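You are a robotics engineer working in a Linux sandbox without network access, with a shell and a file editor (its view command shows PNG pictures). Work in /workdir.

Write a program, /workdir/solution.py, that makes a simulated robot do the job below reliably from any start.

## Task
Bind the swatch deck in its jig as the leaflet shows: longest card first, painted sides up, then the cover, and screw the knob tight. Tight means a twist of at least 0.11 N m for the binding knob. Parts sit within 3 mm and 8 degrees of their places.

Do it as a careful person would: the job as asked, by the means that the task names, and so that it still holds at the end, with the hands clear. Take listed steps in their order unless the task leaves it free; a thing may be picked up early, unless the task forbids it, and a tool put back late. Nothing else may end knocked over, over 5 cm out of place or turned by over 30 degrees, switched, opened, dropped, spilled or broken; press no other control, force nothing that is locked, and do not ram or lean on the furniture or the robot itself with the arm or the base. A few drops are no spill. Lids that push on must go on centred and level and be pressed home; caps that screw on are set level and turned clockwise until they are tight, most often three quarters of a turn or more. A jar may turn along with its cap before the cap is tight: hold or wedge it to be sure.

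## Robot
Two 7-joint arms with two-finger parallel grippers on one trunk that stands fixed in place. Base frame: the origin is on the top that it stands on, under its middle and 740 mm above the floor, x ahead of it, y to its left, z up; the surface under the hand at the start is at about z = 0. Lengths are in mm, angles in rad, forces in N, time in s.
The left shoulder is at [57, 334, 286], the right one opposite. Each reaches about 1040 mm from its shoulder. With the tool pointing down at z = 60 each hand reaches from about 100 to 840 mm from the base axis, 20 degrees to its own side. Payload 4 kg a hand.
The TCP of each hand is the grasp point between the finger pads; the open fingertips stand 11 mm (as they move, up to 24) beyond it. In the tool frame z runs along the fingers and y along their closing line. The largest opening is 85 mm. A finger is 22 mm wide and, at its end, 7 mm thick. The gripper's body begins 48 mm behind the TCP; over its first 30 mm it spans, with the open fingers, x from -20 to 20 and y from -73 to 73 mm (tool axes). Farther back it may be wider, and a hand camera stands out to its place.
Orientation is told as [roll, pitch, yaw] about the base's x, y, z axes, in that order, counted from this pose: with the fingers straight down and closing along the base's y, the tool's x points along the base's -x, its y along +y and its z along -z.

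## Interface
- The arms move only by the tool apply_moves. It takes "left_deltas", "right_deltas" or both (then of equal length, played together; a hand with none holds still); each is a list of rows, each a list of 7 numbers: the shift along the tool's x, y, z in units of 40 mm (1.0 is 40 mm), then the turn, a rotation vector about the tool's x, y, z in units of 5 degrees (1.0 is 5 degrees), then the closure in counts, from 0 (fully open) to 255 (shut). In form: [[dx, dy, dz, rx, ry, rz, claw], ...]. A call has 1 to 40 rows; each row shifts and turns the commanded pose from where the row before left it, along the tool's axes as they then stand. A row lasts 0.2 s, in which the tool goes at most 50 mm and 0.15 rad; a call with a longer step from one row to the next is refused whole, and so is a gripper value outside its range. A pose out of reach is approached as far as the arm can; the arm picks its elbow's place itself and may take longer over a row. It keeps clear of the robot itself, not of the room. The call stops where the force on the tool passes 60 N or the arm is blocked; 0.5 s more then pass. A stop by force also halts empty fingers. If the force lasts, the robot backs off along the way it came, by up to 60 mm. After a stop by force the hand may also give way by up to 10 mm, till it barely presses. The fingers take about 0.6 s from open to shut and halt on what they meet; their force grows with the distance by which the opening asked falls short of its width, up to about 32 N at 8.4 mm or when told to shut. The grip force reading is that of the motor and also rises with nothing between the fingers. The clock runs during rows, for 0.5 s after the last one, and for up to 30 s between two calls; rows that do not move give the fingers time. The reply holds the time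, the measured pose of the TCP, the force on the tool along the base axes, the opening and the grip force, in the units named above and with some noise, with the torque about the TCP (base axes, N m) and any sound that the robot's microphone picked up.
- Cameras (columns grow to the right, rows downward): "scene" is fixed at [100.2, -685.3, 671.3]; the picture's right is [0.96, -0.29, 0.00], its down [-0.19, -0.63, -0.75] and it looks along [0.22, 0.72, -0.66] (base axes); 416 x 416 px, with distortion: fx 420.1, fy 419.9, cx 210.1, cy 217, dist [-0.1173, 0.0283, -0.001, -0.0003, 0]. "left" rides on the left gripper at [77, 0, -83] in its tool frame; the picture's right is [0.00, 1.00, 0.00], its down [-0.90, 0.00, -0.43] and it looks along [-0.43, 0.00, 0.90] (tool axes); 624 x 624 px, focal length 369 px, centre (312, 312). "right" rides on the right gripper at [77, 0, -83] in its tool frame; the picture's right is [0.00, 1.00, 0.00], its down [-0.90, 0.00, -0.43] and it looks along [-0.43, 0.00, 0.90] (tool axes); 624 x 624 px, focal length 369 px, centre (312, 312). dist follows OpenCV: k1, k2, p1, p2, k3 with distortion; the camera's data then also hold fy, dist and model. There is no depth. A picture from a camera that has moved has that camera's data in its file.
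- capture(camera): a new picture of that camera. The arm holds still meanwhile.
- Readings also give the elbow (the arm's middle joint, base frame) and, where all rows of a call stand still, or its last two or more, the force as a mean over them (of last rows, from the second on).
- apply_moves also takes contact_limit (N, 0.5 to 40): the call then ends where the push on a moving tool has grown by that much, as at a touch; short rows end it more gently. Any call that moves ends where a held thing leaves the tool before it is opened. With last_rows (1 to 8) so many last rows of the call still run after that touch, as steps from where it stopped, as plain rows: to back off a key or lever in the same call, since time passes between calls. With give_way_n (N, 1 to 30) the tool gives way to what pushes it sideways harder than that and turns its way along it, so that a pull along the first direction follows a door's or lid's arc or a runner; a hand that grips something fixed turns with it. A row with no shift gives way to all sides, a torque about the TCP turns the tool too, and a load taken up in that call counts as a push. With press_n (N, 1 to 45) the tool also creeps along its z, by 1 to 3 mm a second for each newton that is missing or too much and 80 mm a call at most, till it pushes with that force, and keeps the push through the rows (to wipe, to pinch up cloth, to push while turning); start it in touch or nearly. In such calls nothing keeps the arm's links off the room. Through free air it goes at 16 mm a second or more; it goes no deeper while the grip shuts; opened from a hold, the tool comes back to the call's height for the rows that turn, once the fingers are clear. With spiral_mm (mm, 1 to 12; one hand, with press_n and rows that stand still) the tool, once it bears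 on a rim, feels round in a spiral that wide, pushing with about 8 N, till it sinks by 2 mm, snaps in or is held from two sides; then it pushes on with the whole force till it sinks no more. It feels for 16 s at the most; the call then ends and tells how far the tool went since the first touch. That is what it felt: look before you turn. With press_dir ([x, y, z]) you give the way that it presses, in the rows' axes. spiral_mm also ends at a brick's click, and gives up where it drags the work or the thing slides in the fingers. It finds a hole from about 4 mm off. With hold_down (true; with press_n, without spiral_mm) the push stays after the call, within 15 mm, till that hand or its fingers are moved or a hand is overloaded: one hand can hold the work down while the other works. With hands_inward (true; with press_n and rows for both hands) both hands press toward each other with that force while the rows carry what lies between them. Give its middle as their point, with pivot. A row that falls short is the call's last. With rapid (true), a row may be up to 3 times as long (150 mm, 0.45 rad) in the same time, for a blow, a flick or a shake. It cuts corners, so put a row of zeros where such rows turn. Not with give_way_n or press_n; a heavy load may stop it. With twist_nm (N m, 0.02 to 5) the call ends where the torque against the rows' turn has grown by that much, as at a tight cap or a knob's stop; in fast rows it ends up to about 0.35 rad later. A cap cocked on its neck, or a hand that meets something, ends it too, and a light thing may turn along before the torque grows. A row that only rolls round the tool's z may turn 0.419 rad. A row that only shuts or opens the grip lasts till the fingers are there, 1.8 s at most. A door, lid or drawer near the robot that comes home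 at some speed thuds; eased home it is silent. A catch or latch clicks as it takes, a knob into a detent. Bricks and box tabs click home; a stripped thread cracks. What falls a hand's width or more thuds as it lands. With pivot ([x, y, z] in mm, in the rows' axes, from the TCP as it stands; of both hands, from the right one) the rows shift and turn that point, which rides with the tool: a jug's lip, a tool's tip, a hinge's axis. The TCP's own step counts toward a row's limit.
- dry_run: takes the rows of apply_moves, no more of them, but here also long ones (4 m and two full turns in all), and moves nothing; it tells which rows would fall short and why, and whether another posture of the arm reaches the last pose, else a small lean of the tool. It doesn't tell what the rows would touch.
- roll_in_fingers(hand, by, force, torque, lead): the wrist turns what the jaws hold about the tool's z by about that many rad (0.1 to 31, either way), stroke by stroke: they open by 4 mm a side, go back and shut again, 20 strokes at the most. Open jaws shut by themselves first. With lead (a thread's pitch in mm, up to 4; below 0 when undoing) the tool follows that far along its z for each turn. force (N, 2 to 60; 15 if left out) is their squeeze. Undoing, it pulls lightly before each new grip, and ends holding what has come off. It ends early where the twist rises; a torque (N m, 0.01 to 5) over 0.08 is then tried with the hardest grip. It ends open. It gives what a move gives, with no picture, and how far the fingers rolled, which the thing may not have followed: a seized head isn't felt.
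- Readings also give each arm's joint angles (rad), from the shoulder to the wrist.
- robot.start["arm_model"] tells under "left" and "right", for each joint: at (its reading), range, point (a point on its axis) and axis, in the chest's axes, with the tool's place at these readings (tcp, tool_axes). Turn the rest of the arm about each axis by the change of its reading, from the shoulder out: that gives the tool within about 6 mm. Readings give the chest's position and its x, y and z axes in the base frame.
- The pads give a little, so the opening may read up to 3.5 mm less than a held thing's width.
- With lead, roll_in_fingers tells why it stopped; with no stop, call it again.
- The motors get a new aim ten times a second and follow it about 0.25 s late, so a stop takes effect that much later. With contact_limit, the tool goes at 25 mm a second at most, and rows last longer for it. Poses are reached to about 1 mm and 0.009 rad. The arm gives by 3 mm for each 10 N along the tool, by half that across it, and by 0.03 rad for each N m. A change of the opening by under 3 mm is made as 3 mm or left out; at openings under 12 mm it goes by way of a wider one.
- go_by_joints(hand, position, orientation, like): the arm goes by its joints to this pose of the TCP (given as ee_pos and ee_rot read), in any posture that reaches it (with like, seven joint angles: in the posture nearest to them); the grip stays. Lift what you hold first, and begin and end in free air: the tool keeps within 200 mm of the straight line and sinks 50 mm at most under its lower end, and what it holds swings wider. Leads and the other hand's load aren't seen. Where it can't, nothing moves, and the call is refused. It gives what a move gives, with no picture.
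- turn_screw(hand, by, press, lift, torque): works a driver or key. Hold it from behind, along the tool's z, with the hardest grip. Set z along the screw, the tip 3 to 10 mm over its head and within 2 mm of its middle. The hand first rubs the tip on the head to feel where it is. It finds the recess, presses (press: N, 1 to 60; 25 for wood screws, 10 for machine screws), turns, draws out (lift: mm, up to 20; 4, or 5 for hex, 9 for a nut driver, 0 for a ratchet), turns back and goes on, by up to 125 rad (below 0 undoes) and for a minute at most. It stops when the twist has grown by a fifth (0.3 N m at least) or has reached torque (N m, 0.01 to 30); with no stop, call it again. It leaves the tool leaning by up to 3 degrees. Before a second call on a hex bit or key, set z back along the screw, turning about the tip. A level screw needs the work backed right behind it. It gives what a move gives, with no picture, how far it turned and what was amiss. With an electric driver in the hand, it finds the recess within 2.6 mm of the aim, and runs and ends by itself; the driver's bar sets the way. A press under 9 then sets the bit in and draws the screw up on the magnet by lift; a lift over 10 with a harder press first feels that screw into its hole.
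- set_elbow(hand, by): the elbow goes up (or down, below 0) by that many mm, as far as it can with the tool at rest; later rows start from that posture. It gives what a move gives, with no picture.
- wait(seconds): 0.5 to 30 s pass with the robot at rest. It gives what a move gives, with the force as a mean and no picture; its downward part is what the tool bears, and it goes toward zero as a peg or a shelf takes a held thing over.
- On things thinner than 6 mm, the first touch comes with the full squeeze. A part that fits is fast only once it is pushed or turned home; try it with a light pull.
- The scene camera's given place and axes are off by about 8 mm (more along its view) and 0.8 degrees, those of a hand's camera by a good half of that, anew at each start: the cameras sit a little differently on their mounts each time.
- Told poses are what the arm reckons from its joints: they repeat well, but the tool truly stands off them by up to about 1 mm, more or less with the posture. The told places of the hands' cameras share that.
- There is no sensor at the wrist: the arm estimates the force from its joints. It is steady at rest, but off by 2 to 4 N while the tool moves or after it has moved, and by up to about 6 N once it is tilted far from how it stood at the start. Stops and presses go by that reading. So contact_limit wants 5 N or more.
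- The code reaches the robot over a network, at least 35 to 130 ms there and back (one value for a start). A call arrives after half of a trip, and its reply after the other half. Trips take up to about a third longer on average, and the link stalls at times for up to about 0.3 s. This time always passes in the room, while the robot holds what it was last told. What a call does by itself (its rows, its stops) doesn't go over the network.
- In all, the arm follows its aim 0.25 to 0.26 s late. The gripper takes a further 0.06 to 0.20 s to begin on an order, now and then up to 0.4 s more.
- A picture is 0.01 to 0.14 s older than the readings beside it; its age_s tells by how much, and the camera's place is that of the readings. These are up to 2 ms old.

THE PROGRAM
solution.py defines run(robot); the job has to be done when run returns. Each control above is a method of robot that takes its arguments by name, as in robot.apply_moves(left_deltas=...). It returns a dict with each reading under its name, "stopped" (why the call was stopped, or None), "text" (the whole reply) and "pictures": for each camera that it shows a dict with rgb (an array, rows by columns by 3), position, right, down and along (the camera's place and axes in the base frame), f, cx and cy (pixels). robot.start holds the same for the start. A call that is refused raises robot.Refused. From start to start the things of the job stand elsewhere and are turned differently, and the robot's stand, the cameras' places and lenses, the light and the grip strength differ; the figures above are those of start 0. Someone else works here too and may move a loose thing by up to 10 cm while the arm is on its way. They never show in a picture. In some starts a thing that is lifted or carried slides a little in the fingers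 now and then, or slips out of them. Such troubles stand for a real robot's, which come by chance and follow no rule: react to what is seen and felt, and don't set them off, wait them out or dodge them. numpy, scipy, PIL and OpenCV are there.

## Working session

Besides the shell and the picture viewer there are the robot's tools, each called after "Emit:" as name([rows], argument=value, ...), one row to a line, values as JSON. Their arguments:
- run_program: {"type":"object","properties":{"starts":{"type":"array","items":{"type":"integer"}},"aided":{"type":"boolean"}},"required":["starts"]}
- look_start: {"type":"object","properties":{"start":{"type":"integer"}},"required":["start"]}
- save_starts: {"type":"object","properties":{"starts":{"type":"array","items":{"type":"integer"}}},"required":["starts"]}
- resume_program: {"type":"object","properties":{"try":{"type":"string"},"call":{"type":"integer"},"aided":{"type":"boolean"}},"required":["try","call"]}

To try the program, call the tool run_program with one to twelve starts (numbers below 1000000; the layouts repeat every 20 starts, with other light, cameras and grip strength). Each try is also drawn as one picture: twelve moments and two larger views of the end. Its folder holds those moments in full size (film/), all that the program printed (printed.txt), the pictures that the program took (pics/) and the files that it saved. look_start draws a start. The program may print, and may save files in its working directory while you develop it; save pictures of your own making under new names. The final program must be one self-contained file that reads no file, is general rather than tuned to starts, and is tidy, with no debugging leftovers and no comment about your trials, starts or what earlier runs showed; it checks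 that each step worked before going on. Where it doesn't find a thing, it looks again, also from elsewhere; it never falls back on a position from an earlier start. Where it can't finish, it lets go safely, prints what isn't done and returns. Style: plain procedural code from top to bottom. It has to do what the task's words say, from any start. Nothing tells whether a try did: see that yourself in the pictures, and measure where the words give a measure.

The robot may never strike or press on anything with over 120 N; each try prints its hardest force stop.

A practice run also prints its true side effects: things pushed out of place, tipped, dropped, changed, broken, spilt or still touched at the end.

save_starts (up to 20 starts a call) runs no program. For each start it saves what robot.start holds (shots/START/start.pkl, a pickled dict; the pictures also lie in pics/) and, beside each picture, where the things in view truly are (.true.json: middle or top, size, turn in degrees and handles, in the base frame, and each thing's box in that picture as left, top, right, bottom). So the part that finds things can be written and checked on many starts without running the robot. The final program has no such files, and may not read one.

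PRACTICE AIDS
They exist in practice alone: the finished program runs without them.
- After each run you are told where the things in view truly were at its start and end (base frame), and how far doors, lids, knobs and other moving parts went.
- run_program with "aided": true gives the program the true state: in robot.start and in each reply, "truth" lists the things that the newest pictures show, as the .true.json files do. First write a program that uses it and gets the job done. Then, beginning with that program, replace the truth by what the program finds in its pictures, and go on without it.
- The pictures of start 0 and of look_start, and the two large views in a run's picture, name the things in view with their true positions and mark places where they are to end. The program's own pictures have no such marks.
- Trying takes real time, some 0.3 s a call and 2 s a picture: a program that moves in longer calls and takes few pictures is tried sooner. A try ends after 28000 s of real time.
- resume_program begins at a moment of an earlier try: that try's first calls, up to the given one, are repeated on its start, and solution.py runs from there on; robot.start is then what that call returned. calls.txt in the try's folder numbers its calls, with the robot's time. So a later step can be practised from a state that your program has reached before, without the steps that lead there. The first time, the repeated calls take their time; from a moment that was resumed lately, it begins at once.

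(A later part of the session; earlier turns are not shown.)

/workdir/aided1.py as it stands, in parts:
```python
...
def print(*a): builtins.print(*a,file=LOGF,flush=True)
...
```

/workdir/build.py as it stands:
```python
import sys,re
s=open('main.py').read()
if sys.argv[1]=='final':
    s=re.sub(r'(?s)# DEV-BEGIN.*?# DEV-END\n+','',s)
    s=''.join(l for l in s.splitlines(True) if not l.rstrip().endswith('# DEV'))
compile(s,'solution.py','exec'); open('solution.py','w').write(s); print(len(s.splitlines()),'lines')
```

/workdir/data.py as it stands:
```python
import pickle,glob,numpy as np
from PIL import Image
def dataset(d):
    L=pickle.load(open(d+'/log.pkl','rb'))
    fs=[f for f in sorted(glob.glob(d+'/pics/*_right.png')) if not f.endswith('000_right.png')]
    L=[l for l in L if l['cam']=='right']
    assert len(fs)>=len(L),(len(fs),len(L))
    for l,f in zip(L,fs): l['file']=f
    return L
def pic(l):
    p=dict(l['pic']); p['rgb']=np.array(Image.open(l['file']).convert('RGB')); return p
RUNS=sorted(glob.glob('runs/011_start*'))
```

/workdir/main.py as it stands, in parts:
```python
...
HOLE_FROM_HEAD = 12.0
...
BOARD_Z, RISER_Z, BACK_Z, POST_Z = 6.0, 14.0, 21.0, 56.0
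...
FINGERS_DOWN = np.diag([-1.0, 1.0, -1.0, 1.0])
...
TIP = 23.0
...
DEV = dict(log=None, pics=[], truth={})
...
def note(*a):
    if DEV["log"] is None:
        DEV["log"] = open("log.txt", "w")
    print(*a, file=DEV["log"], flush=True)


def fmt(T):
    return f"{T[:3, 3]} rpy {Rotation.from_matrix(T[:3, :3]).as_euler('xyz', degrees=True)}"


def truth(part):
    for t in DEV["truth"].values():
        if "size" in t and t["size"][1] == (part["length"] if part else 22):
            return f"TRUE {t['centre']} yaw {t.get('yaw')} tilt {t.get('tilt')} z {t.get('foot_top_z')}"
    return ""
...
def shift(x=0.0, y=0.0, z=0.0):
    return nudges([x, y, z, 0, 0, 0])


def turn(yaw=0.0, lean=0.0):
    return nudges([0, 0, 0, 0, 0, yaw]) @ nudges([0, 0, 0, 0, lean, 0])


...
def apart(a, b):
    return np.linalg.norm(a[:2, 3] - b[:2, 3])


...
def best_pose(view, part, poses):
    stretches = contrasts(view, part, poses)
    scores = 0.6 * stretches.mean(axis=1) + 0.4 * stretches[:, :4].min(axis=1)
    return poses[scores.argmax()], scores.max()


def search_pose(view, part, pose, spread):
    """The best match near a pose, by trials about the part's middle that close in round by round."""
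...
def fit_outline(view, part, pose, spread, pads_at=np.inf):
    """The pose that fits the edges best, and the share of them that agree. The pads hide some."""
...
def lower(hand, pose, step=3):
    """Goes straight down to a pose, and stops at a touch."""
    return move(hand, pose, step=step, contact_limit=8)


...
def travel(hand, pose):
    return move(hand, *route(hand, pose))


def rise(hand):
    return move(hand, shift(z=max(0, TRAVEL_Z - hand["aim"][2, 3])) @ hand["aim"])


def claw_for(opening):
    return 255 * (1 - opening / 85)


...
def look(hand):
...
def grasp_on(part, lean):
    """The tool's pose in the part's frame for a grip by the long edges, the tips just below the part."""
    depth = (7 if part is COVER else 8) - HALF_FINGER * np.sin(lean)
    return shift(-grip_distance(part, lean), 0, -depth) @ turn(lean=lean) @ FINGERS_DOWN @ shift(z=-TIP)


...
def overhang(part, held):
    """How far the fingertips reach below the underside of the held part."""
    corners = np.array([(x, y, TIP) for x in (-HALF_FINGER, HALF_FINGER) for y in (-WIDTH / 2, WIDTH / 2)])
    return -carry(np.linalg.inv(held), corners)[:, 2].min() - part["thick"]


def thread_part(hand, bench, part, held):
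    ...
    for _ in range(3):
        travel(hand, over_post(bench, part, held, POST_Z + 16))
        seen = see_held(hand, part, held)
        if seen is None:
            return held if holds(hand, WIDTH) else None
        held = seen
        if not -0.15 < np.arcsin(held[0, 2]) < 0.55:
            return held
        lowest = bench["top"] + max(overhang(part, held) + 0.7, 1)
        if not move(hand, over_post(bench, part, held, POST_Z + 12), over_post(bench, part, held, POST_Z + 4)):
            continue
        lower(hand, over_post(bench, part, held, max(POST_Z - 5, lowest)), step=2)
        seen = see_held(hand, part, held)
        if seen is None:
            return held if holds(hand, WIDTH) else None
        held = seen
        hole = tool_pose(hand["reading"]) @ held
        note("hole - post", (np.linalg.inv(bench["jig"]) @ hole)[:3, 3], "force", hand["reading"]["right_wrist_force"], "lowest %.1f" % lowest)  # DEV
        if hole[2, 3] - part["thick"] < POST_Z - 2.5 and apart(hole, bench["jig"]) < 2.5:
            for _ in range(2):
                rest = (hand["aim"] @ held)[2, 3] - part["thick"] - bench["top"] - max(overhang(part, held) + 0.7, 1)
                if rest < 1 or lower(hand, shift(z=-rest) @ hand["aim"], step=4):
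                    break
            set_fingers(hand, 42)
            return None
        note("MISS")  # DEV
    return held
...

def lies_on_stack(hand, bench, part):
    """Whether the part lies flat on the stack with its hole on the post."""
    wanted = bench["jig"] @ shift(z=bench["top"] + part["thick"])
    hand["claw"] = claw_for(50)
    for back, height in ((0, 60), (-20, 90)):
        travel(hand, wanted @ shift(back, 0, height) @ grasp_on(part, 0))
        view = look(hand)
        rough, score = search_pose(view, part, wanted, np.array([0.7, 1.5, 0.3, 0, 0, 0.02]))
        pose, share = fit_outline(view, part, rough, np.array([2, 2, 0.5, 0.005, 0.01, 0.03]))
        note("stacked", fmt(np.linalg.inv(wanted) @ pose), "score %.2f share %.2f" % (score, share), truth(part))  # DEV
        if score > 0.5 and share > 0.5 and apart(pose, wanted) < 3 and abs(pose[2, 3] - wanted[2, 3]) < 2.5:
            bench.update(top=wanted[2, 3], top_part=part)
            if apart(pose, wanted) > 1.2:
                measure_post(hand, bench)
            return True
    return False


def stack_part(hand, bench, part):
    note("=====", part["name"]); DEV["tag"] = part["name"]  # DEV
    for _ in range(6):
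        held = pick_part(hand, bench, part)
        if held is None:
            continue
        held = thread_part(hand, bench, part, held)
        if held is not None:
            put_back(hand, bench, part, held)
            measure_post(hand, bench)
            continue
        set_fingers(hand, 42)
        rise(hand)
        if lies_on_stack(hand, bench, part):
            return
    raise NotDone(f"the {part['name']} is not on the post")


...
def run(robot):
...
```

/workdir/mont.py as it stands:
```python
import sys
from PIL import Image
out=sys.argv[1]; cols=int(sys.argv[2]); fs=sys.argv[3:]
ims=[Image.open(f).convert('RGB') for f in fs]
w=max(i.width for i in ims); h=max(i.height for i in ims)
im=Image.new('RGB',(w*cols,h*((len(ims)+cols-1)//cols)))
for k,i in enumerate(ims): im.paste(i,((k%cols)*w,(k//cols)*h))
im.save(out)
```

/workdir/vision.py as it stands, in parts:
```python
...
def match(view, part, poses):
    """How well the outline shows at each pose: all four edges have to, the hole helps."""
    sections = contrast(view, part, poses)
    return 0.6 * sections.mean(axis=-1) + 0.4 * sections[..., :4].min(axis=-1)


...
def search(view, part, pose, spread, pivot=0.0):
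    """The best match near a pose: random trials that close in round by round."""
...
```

Emit:
run_program(starts=[15,16,17], aided=true)

```text
start 15: the program ran to its end; ended at 588 s after 411 calls; force stops 0; side effects: none; picture: runs/015_start15/film.png
truly, at the start (base frame, mm): umber swatch card middle [354.0, 27.0, 15.0], turned -90.0 degrees; sienna swatch card middle [254.0, -207.0, 15.0], turned -90.0 degrees; sap swatch card middle [362.0, -339.0, 15.0], turned -90.0 degrees; leaf swatch card middle [366.0, 159.0, 15.0], turned -90.0 degrees; viridian swatch card middle [370.0, -141.0, 15.0], turned -90.0 degrees; cerulean swatch card middle [374.0, -273.0, 15.0], turned -90.0 degrees; ultramarine swatch card middle [234.0, 93.0, 15.0], turned -90.0 degrees; violet swatch card middle [382.0, 93.0, 15.0], turned -90.0 degrees; rose swatch card middle [226.0, -273.0, 15.0], turned -90.0 degrees; alizarin swatch card middle [222.0, -141.0, 15.0], turned -90.0 degrees; burnt orange swatch card middle [218.0, 159.0, 15.0], turned -90.0 degrees; gold swatch card middle [214.0, -339.0, 15.0], turned -90.0 degrees; lemon swatch card middle [402.0, -207.0, 15.0], turned -90.0 degrees; deck cover middle [207.0, 27.0, 16.0], turned -90.0 degrees; binding knob middle [414.0, -45.0, 15.0], turned -164.0 degrees; blue t-shirt middle [283.0, 325.0, 24.0], its own corners (two of the hem, then the upper outer ends) [[291.0, 295.0, 1.0], [303.0, 317.0, 1.0], [260.0, 374.0, 1.0], [364.0, 309.0, 7.0]], the middle of its top edge [223.0, 324.0, 10.0], 23% lying open
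truly, at the end (base frame, mm): umber swatch card middle [302.0, -58.0, 23.0], turned -90.0 degrees; sienna swatch card middle [305.0, -58.0, 25.0], turned -90.0 degrees; sap swatch card middle [310.0, -57.0, 27.0], turned -90.0 degrees; leaf swatch card middle [313.0, -58.0, 29.0], turned -90.0 degrees; viridian swatch card middle [318.0, -58.0, 31.0], turned -90.0 degrees; cerulean swatch card middle [321.0, -58.0, 33.0], turned -90.0 degrees; ultramarine swatch card middle [325.0, -58.0, 35.0], turned -90.0 degrees; violet swatch card middle [330.0, -58.0, 37.0], turned -90.0 degrees; rose swatch card middle [333.0, -58.0, 39.0], turned -89.0 degrees; alizarin swatch card middle [337.0, -58.0, 41.0], turned -90.0 degrees; burnt orange swatch card middle [342.0, -58.0, 43.0], turned -90.0 degrees; gold swatch card middle [345.0, -58.0, 45.0], turned -90.0 degrees; lemon swatch card middle [350.0, -58.0, 47.0], turned -90.0 degrees; deck cover middle [354.0, -57.0, 49.0], turned -89.0 degrees; binding knob middle [375.0, -58.0, 59.0], turned 65.0 degrees; deck back middle [298.0, -58.0, 37.0], turned -90.0 degrees
The deck is bound and the knob is tight.

start 16: the program ran to its end; ended at 317 s after 292 calls; force stops 0; side effects: none; picture: runs/015_start16/film.png
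truly, at the start (base frame, mm): umber swatch card middle [354.0, -23.0, 15.0], turned -90.0 degrees; sienna swatch card middle [254.0, -257.0, 15.0], turned -90.0 degrees; sap swatch card middle [362.0, -389.0, 15.0], turned -90.0 degrees; leaf swatch card middle [366.0, 109.0, 15.0], turned -90.0 degrees; viridian swatch card middle [370.0, -191.0, 15.0], turned -90.0 degrees; cerulean swatch card middle [374.0, -323.0, 15.0], turned -90.0 degrees; ultramarine swatch card middle [234.0, 43.0, 15.0], turned -90.0 degrees; violet swatch card middle [382.0, 43.0, 15.0], turned -90.0 degrees; rose swatch card middle [226.0, -323.0, 15.0], turned -90.0 degrees; alizarin swatch card middle [222.0, -191.0, 15.0], turned -90.0 degrees; burnt orange swatch card middle [218.0, 109.0, 15.0], turned -90.0 degrees; gold swatch card middle [214.0, -389.0, 15.0], turned -90.0 degrees; lemon swatch card middle [402.0, -257.0, 15.0], turned -90.0 degrees; deck cover middle [207.0, -23.0, 16.0], turned -90.0 degrees; binding knob middle [429.0, -107.0, 15.0], turned 90.0 degrees; swatch leaflet middle [574.0, -127.0, 133.0], turned -91.0 degrees
truly, at the end (base frame, mm): umber swatch card middle [303.0, -107.0, 23.0], turned -90.0 degrees; sienna swatch card middle [307.0, -107.0, 25.0], turned -90.0 degrees; sap swatch card middle [311.0, -107.0, 27.0], turned -90.0 degrees; leaf swatch card middle [314.0, -107.0, 29.0], turned -90.0 degrees; viridian swatch card middle [319.0, -107.0, 31.0], turned -90.0 degrees; cerulean swatch card middle [323.0, -107.0, 32.0], turned -89.0 degrees; ultramarine swatch card middle [327.0, -106.0, 34.0], turned -90.0 degrees; violet swatch card middle [331.0, -107.0, 36.0], turned -90.0 degrees; rose swatch card middle [335.0, -107.0, 38.0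], turned -90.0 degrees; alizarin swatch card middle [339.0, -107.0, 40.0], turned -90.0 degrees; burnt orange swatch card middle [344.0, -107.0, 47.0], turned -90.0 degrees; gold swatch card middle [214.0, -389.0, 15.0], turned -90.0 degrees; lemon swatch card middle [402.0, -257.0, 15.0], turned -90.0 degrees; deck cover middle [207.0, -23.0, 16.0], turned -90.0 degrees; binding knob middle [429.0, -137.0, 15.0], turned 87.0 degrees; blue t-shirt middle [284.0, 275.0, 24.0], its own corners (two of the hem, then the upper outer ends) [[291.0, 245.0, 1.0], [303.0, 267.0, 1.0], [260.0, 324.0, 1.0], [364.0, 259.0, 7.0]], the middle of its top edge [223.0, 274.0, 10.0], 23% lying open
Not done: the 90 mm card was not found

start 17: the program ran to its end; ended at 559 s after 383 calls; force stops 0; side effects: none; picture: runs/015_start17/film.png
truly, at the start (base frame, mm): umber swatch card middle [304.0, 127.0, 15.0], turned -90.0 degrees; sienna swatch card middle [204.0, -107.0, 15.0], turned -90.0 degrees; sap swatch card middle [312.0, -239.0, 15.0], turned -90.0 degrees; leaf swatch card middle [316.0, 259.0, 15.0], turned -90.0 degrees; viridian swatch card middle [320.0, -41.0, 15.0], turned -90.0 degrees; cerulean swatch card middle [324.0, -173.0, 15.0], turned -90.0 degrees; ultramarine swatch card middle [184.0, 193.0, 15.0], turned -90.0 degrees; violet swatch card middle [332.0, 193.0, 15.0], turned -90.0 degrees; rose swatch card middle [176.0, -173.0, 15.0], turned -90.0 degrees; alizarin swatch card middle [172.0, -41.0, 15.0], turned -90.0 degrees; burnt orange swatch card middle [168.0, 259.0, 15.0], turned -90.0 degrees; gold swatch card middle [164.0, -239.0, 15.0], turned -90.0 degrees; lemon swatch card middle [352.0, -107.0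, 15.0], turned -90.0 degrees; deck cover middle [157.0, 127.0, 16.0], turned -90.0 degrees; binding knob middle [372.0, 53.0, 15.0], turned -41.0 degrees; swatch leaflet middle [534.0, -2.0, 133.0], turned -90.0 degrees
truly, at the end (base frame, mm): umber swatch card middle [251.0, 43.0, 23.0], turned -90.0 degrees; sienna swatch card middle [256.0, 43.0, 25.0], turned -90.0 degrees; sap swatch card middle [260.0, 43.0, 27.0], turned -90.0 degrees; leaf swatch card middle [263.0, 43.0, 29.0], turned -90.0 degrees; viridian swatch card middle [268.0, 43.0, 31.0], turned -90.0 degrees; cerulean swatch card middle [272.0, 43.0, 33.0], turned -90.0 degrees; ultramarine swatch card middle [276.0, 43.0, 35.0], turned -90.0 degrees; violet swatch card middle [279.0, 43.0, 37.0], turned -90.0 degrees; rose swatch card middle [284.0, 43.0, 39.0], turned -90.0 degrees; alizarin swatch card middle [288.0, 43.0, 41.0], turned -90.0 degrees; burnt orange swatch card middle [292.0, 43.0, 43.0], turned -90.0 degrees; gold swatch card middle [296.0, 43.0, 45.0], turned -89.0 degrees; lemon swatch card middle [300.0, 43.0, 47.0], turned -89.0 degrees; deck cover middle [304.0, 44.0, 49.0], turned -90.0 degrees; binding knob middle [325.0, 43.0, 59.0], turned -174.0 degrees; deck back middle [248.0, 43.0, 37.0], turned -90.0 degrees
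The deck is bound and the knob is tight.
```

```bash
cd /workdir && sed -n '/===== 90/,$p' runs/015_start16/log.txt | cut -c1-250; for r in runs/015_start15 runs/015_start17; do echo "## $r"; grep -E "MOVE|MISS|PUT|NOT|^post" $r/log.txt | cut -c1-170; sed -n '/===== knob/,$p' $r/log.txt | grep -v MOVE| cut -c1-200; done
python3 - <<'EOF'
from data import *
import subprocess
L=dataset('runs/015_start16')
k=[i for i,l in enumerate(L) if l['tag']=='90 mm card']
print(k)
subprocess.run(['python3','mont.py','m.png','3']+[L[i]['file'] for i in k[2:5]])
EOF
```

```text
===== 90 mm card
  pic 48 t 275.9
lying [249.75 108.97  15.99] rpy [0.   0.33 0.01] score 1.00 share 1.00 TRUE [218.0, 109.0, 15.0] yaw -90.0 tilt 0 z [14.0, 16.0]
grip 36.1 36.7 lean 0.0
  pic 49 t 284.8
held 0.2 [ 375.41 -106.91   73.07] rpy [-1.02 -0.32  0.13] change [ 0.37 -0.13 -0.44] rpy [-0.91 -0.3   0.  ] score 0.99 share 0.99 TRUE [343.0, -107.0, 72.0] yaw -90.0 tilt 1 z [71.0, 74.0]
  pic 50 t 288.6
held 0.2 [ 375.14 -106.75   52.92] rpy [ 0.07 -0.13  0.09] change [-0.53 -0.03 -0.04] rpy [ 0.    0.02 -0.03] score 0.99 share 0.95 TRUE [343.0, -107.0, 52.0] yaw -90.0 tilt 0 z [51.0, 53.0]
hole - post [ 0.28  0.21 52.92] force [1.6, 0.3, 1.8] lowest 47.8
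  pic 51 t 294.6
stacked [-0.01  0.19  8.2 ] rpy [ 0.02 -5.14 -0.17] score 0.40 share 0.97 TRUE [344.0, -107.0, 47.0] yaw -90.0 tilt 6 z [41.0, 52.0]
  pic 52 t 297.1
stacked [-0.57  0.39  7.29] rpy [-0.   -3.15 -0.07] score 0.39 share 0.75 TRUE [344.0, -107.0, 47.0] yaw -90.0 tilt 6 z [41.0, 52.0]
  pic 53 t 300.4
  pic 54 t 304.3
  pic 55 t 307.4
  pic 56 t 311.2
  pic 57 t 315.9
## runs/015_start15
post [374.07 -57.89  55.  ] r 2.55 share 1.00 eye [372.46 -58.37 156.84]
   MOVE [329.52 -58.    59.67] rpy [ 3.02  0.38 -0.04] err [-0.94  0.78 -5.21] [-0.25 -1.79  2.27] [-0.8, 0.4, 0.9] stopped in row 3 (right hand): the force on the tool c
MISS
MISS
MISS
PUT BACK
   MOVE [ 387.84 -207.73   50.71] rpy [ 2.2  -0.18 -0.23] err [ 0.62 -1.07 -5.34] [-1.59  0.93  5.04] [0.4, 0.7, 0.0] stopped in row 7 (right hand): the held thing left t
post [374.15 -57.98  55.  ] r 2.86 share 1.00 eye [373.12 -58.53 155.81]
post [374.49 -58.01  55.  ] r 2.52 share 0.88 eye [372.96 -58.08 155.44]
   MOVE [374.34 -58.01  77.03] rpy [0. 0. 0.] err [ 0.34  0.01 -5.57] [-2.   -3.    2.08] [-0.9, 1.0, 1.2] stopped in row 8 (right hand): the force on the tool changed by
===== knob
  pic 72 t 387.8
groove [412.92 -45.85  22.94] rpy [0. 0. 0.] share 0.98 marks 0.001 TRUE [414.0, -45.0, 15.0] yaw -164.0 tilt 0 z [6.0, 23.0]
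  pic 73 t 391.0
groove [412.94 -45.68  23.28] rpy [ 0. -0.  0.] share 0.58 marks 0.001 TRUE [414.0, -45.0, 15.0] yaw -164.0 tilt 0 z [6.0, 23.0]
knob grasp [412.94 -45.68  34.28] rpy [0. 0. 0.] clearance 7.448710603354186
grip 21.1
  pic 74 t 400.1
groove [375.33 -59.28  86.27] rpy [-0.75  1.32 -0.01] share 0.72 marks 0.002 TRUE [377.0, -58.0, 78.0] yaw -165.0 tilt 0 z [69.0, 87.0]
knob held [ 0.31 -1.2  -0.03] rpy [-0.86  1.44  0.21]
seat -1.4250992411541006 True
roll 12.566 5 None [374.6 -58.4  81.6] rpy [   0.23   -0.11 -179.68] [0.4, 1.1, -0.1] 32.1
roll 12.566 5 None [375.  -58.1  80.1] rpy [0.23 0.29 0.17] [1.9, 0.7, -0.4] 32.1
roll 7.854 5 the twist at the wrist rose to the torque asked for [374.8 -57.9  80. ] rpy [  0.11  -0.57 116.71] [0.8, 0.8, 0.3] 32.3
roll 0.035 2 the twist at the wrist rose to the torque asked for [374.7 -57.7  79.9] rpy [  0.    -0.69 108.8 ] [0.3, 0.6, 0.7] 32.3
  pic 75 t 576.9
groove [373.42 -58.57  67.4 ] rpy [ 0.   -0.    0.04] share 0.67 marks 0.003 TRUE [375.0, -58.0, 59.0] yaw 65.0 tilt 0 z [50.0, 67.0]
===== square
squeeze 36.4 19.2 [0.3, 0.0, 0.3]
  pic 76 t 586.5
## runs/015_start17
post [324.69  42.93  55.  ] r 2.65 share 1.00 eye [323.36  43.68 156.29]
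post [324.72  43.22  55.  ] r 2.43 share 1.00 eye [323.76  43.45 155.46]
   MOVE [324.82  43.22  77.18] rpy [ 0.    0.   -0.06] err [-0.08  0.08 -5.92] [-2.    3.    1.03] [1.2, -2.5, 1.0] stopped in row 8 (right hand): the force on the tool c
===== knob
  pic 66 t 359.1
groove [371.51  53.11  22.68] rpy [-0.  0. -0.] share 0.92 marks 0.002 TRUE [372.0, 53.0, 15.0] yaw -41.0 tilt 0 z [6.0, 23.0]
  pic 67 t 362.4
groove [371.44  53.01  23.58] rpy [-0.  0. -0.] share 0.57 marks 0.004 TRUE [372.0, 53.0, 15.0] yaw -41.0 tilt 0 z [6.0, 23.0]
knob grasp [371.44  53.01  34.58] rpy [0. 0. 0.] clearance 15.676332554082478
grip 21.6
  pic 68 t 371.4
groove [324.37  43.27  86.42] rpy [-0.45  0.   -0.  ] share 0.67 marks 0.004 TRUE [325.0, 43.0, 78.0] yaw -41.0 tilt 0 z [69.0, 86.0]
knob held [-0.19  0.07 -0.18] rpy [-0.45 -0.17  0.11]
seat -1.0842870503834092 True
roll 12.566 5 None [324.9  42.5  81.4] rpy [  0.11   0.4  179.68] [-0.4, -0.5, -1.6] 31.9
roll 12.566 6 None [324.   41.3  81.6] rpy [ -0.11   0.69 179.11] [0.2, -0.8, -0.4] 31.9
roll 7.959 5 the twist at the wrist rose to the torque asked for [325.   40.9  81. ] rpy [ -0.     0.63 119.58] [0.0, -0.3, -1.1] 31.9
roll 0.017 2 the twist at the wrist rose to the torque asked for [325.4  40.   81.1] rpy [ -0.4    0.4  111.67] [-0.2, 0.3, -1.6] 31.9
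  pic 69 t 548.0
groove [324.27  42.84  67.74] rpy [ 0.   -0.    0.03] share 0.63 marks 0.005 TRUE [325.0, 43.0, 59.0] yaw -173.0 tilt 0 z [50.0, 67.0]
===== square
squeeze 36.0 24.2 [0.9, -1.9, -0.5]
  pic 70 t 557.8
[48, 49, 50, 51, 52, 53, 54, 55, 56, 57]
```

View /workdir/m.png

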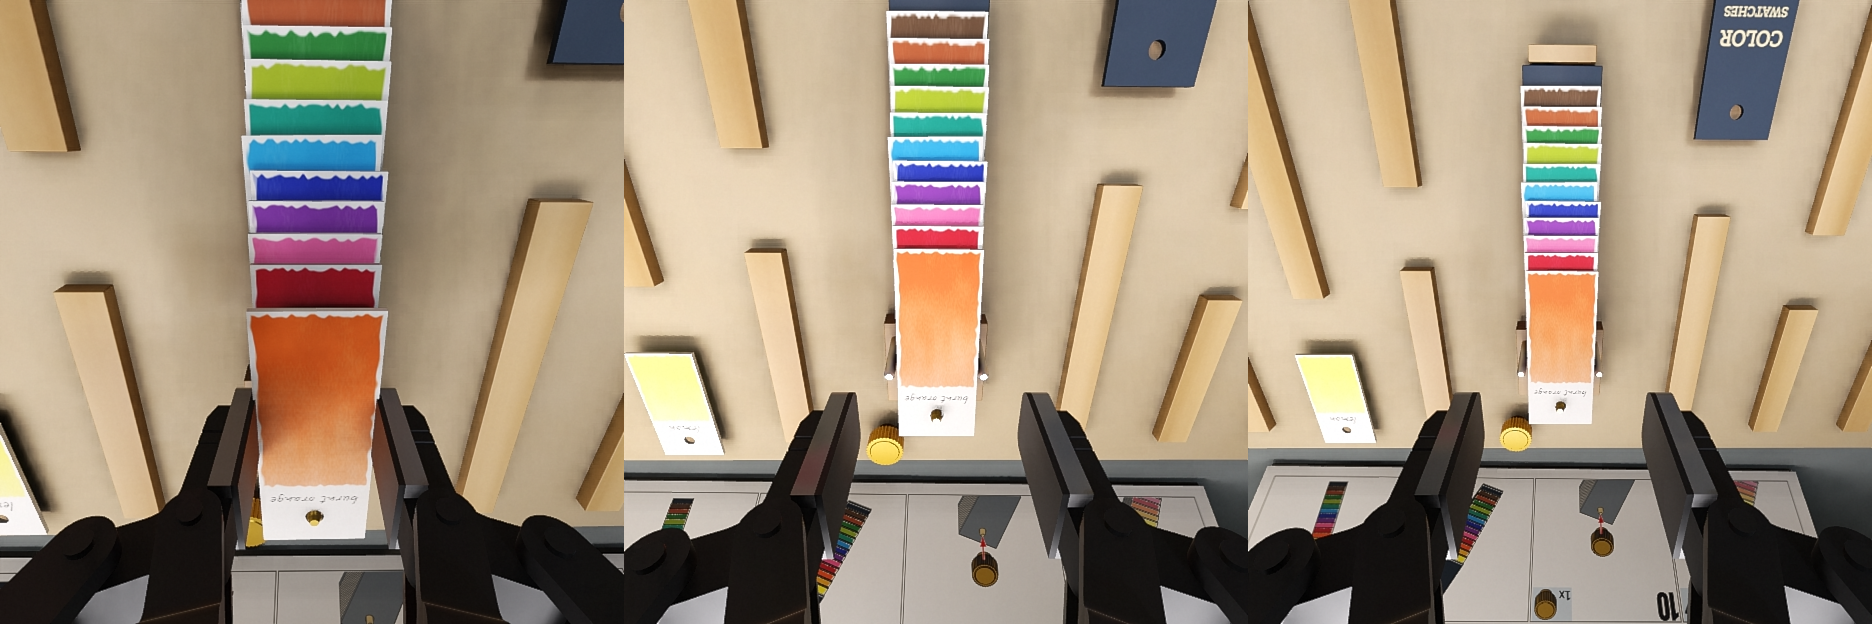

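```bash
cd /workdir && sed -n '/===== 74/,/===== cover/p' runs/015_start15/log.txt | grep -v " pic" | cut -c1-220; grep -h "^stacked" runs/01[345]*/log.txt | awk '{print}' | python3 -c "
import sys,re,numpy as np
A=[]
for l in sys.stdin:
    n=[float(x) for x in re.findall(r'-?\d+\.\d*',l)[:8]]; A.append(n)
A=np.array(A); np.set_printoptions(precision=2,suppress=True); print(len(A)); print(np.percentile(A,[0,5,50,95,100],axis=0))"
```

```text
===== 74 mm card
lying [ 425.72 -207.93   16.01] rpy [-0.01  0.01  0.05] score 1.00 share 1.00 TRUE [402.0, -207.0, 15.0] yaw -90.0 tilt 0 z [14.0, 16.0]
grip 36.0 24.9 lean 0.0
held 0.2 [374.28 -59.37  73.93] rpy [-2.1   0.25  0.23] change [ 0.46 -1.12  0.02] rpy [-2.09  0.24  0.07] score 0.99 share 0.99 TRUE [350.0, -59.0, 73.0] yaw -90.0 tilt 2 z [72.0, 75.0]
held 0.2 [373.9  -58.3   55.64] rpy [ 0.14 -0.21  0.23] change [-0.08 -0.09  0.25] rpy [ 0.06 -0.05  0.1 ] score 1.00 share 0.98 TRUE [350.0, -58.0, 55.0] yaw -90.0 tilt 0 z [53.0, 56.0]
hole - post [-0.17 -0.4  55.64] force [0.4, 0.3, 0.9] lowest 53.3
MISS
held 0.2 [373.87 -58.22  73.86] rpy [-0.19 -0.04 -0.27] change [-0.21 -0.1  -0.3 ] rpy [-0.1   0.06 -0.09] score 1.00 share 0.99 TRUE [350.0, -57.0, 73.0] yaw -90.0 tilt 0 z [72.0, 74.0]
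held 0.2 [374.57 -58.52  55.67] rpy [-0.14 -0.13  0.23] change [ 0.29 -0.06  0.07] rpy [-0.01 -0.03 -0.03] score 1.00 share 0.99 TRUE [351.0, -58.0, 55.0] yaw -90.0 tilt 0 z [54.0, 56.0]
hole - post [ 0.51 -0.63 55.67] force [-0.4, 2.0, 2.2] lowest 53.3
MISS
held 0.2 [373.85 -57.24  74.38] rpy [-0.1  -0.08  0.2 ] change [-0.22  0.28  0.21] rpy [ 0.05  0.04 -0.03] score 1.00 share 0.99 TRUE [350.0, -57.0, 74.0] yaw -90.0 tilt 0 z [72.0, 75.0]
held 0.2 [374.02 -57.89  55.78] rpy [-0.08 -0.16  0.23] change [0.07 0.04 0.19] rpy [ 0.02 -0.08  0.03] score 1.00 share 0.99 TRUE [350.0, -57.0, 55.0] yaw -90.0 tilt 0 z [54.0, 56.0]
hole - post [-0.05 -0.   55.78] force [-0.2, -0.1, 1.7] lowest 53.6
MISS
PUT BACK
   MOVE [ 387.84 -207.73   50.71] rpy [ 2.2  -0.18 -0.23] err [ 0.62 -1.07 -5.34] [-1.59  0.93  5.04] [0.4, 0.7, 0.0] stopped in row 7 (right hand): the held thing left the tool; the commanded pose is now the measured on
post [374.15 -57.98  55.  ] r 2.86 share 1.00 eye [373.12 -58.53 155.81]
lying [ 423.73 -201.81   16.  ] rpy [-0.    0.03  1.97] score 1.00 share 1.00 TRUE [400.0, -202.0, 15.0] yaw -88.0 tilt 0 z [14.0, 16.0]
grip 36.0 24.2 lean 0.0
held 0.2 [374.79 -59.38  74.31] rpy [-1.21  0.18  0.09] change [ 0.29 -1.07 -0.26] rpy [-1.32  0.27  0.3 ] score 0.99 share 0.98 TRUE [351.0, -59.0, 74.0] yaw -90.0 tilt 1 z [72.0, 75.0]
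held 0.2 [374.67 -58.25  54.92] rpy [-0.07 -0.06  0.1 ] change [ 0.22 -0.36  0.66] rpy [ 0.05 -0.01  0.01] score 1.00 share 0.96 TRUE [351.0, -57.0, 54.0] yaw -90.0 tilt 0 z [53.0, 55.0]
hole - post [ 0.52 -0.27 54.92] force [-0.1, 1.5, 2.3] lowest 52.1
stacked [ 0.14 -0.1   0.42] rpy [ 0.03  0.48 -0.01] score 0.99 share 0.97 TRUE [351.0, -57.0, 46.0] yaw -90.0 tilt 0 z [45.0, 47.0]
===== cover
82
[[-1.22 -0.61 -1.54 -0.89 -5.14 -0.92  0.39  0.64]
 [-0.91 -0.42 -0.11 -0.25 -0.22 -0.43  0.87  0.75]
 [-0.2   0.1   1.02  0.02  0.65 -0.01  0.95  0.95]
 [ 0.49  0.63  1.98  0.55  1.86  0.36  0.99  0.97]
 [ 1.2   0.93  8.2   1.15  2.25  0.69  1.    1.  ]]
```

```bash
cd /workdir
python3 - <<'EOF'
s=open('main.py').read()
s=s.replace('max(overhang(part, held) + 0.7, 1)','max(overhang(part, held) + 0.3, 1)')
s=s.replace('part["thick"] < POST_Z - 2.5 and apart(hole, bench["jig"]) < 2.5','part["thick"] < POST_Z - 1.5 and apart(hole, bench["jig"]) < 2')
a=s.index("def lies_on_stack("); b=s.index("def stack_part(")
s=s[:a]+'''def height_on_post(hand, bench, part):
    """How far above its place on the stack the part's hole is, or None if that isn't on the post."""
    wanted = bench["jig"] @ shift(z=bench["top"] + part["thick"])
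    tail = part["length"] - HOLE_FROM_HEAD
    hung = [wanted @ shift(z=up) @ turn(yaw, -np.arcsin(up / tail))
            for up in np.arange(0, POST_Z - bench["top"]) for yaw in np.radians(np.arange(-4, 4.1, 0.5))]
    hand["claw"] = claw_for(50)
    for back, height in ((0, 60), (-20, 90)):
        travel(hand, wanted @ shift(back, 0, height) @ grasp_on(part, 0))
        view = look(hand)
        rough, score = search_pose(view, part, best_pose(view, part, np.array(hung))[0], np.array([0.7, 1, 0.5, 0, 0.005, 0.01]))
        pose, share = fit_outline(view, part, rough, np.array([2, 2, 0.5, 0.005, 0.01, 0.03]))
        note("stacked", fmt(np.linalg.inv(wanted) @ pose), "score %.2f share %.2f" % (score, share), truth(part))  # DEV
        if score > 0.5 and share > 0.5 and apart(pose, wanted) < 2.5:
            return pose[2, 3] - wanted[2, 3]
    return None


def press_down(hand, bench, part):
    """Pushes a part that hangs on the post down onto the stack, with the shut fingers."""
    note("PRESS")  # DEV
    pressed = bench["jig"] @ shift(-18, 0, bench["top"] + part["thick"] + TIP - 1) @ FINGERS_DOWN
    hand["claw"] = claw_for(0)
    if travel(hand, shift(z=POST_Z + 6 - bench["top"]) @ pressed):
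        lower(hand, pressed)
    rise(hand)


def lies_on_stack(hand, bench, part):
    """Whether the part is on the post and, pushed down if need be, flat on the stack."""
    for _ in range(4):
        height = height_on_post(hand, bench, part)
        if height is None:
            return False
        if height < 2.5:
            bench.update(top=bench["top"] + part["thick"], top_part=part)
            return True
        press_down(hand, bench, part)
    return False


'''+s[b:]
open('main.py','w').write(s)
EOF
python3 build.py dev
cat > rep.py <<'EOF'
import sys,glob,re
for r in sorted(glob.glob('runs/%s_start*'%sys.argv[1])):
    tag='';out=[]
    for l in open(r+'/log.txt'):
        if l.startswith('====='): tag=l[6:].strip()[:6]
        elif 'left the tool' in l: out.append(tag+':SLIP'+re.search(r'\[.*?\]',l).group(0))
        elif 'blocked' in l: out.append(tag+':BLOCKED')
        elif 'MOVE' in l and l.rstrip().endswith('None'): out.append(tag+':short')
        elif re.match('MISS|PUT|PRESS|NOT|LOST|SHOVE|UNDO',l): out.append(tag+':'+l.split()[0])
        elif l.startswith('held'):
            c=[float(x) for x in re.findall(r'-?\d+\.\d*',l.split('change')[1])[:6]]
            if abs(c[2])>1.5 or abs(c[4])>2 or abs(c[0])>2: out.append(tag+':slide(x%.1f z%.1f p%.0f)'%(c[0],c[2],c[4]))
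    print(r[5:],open(r+'/printed.txt').read().strip()[-60:],'|',' '.join(out))
EOF
```

```text
858 lines
```

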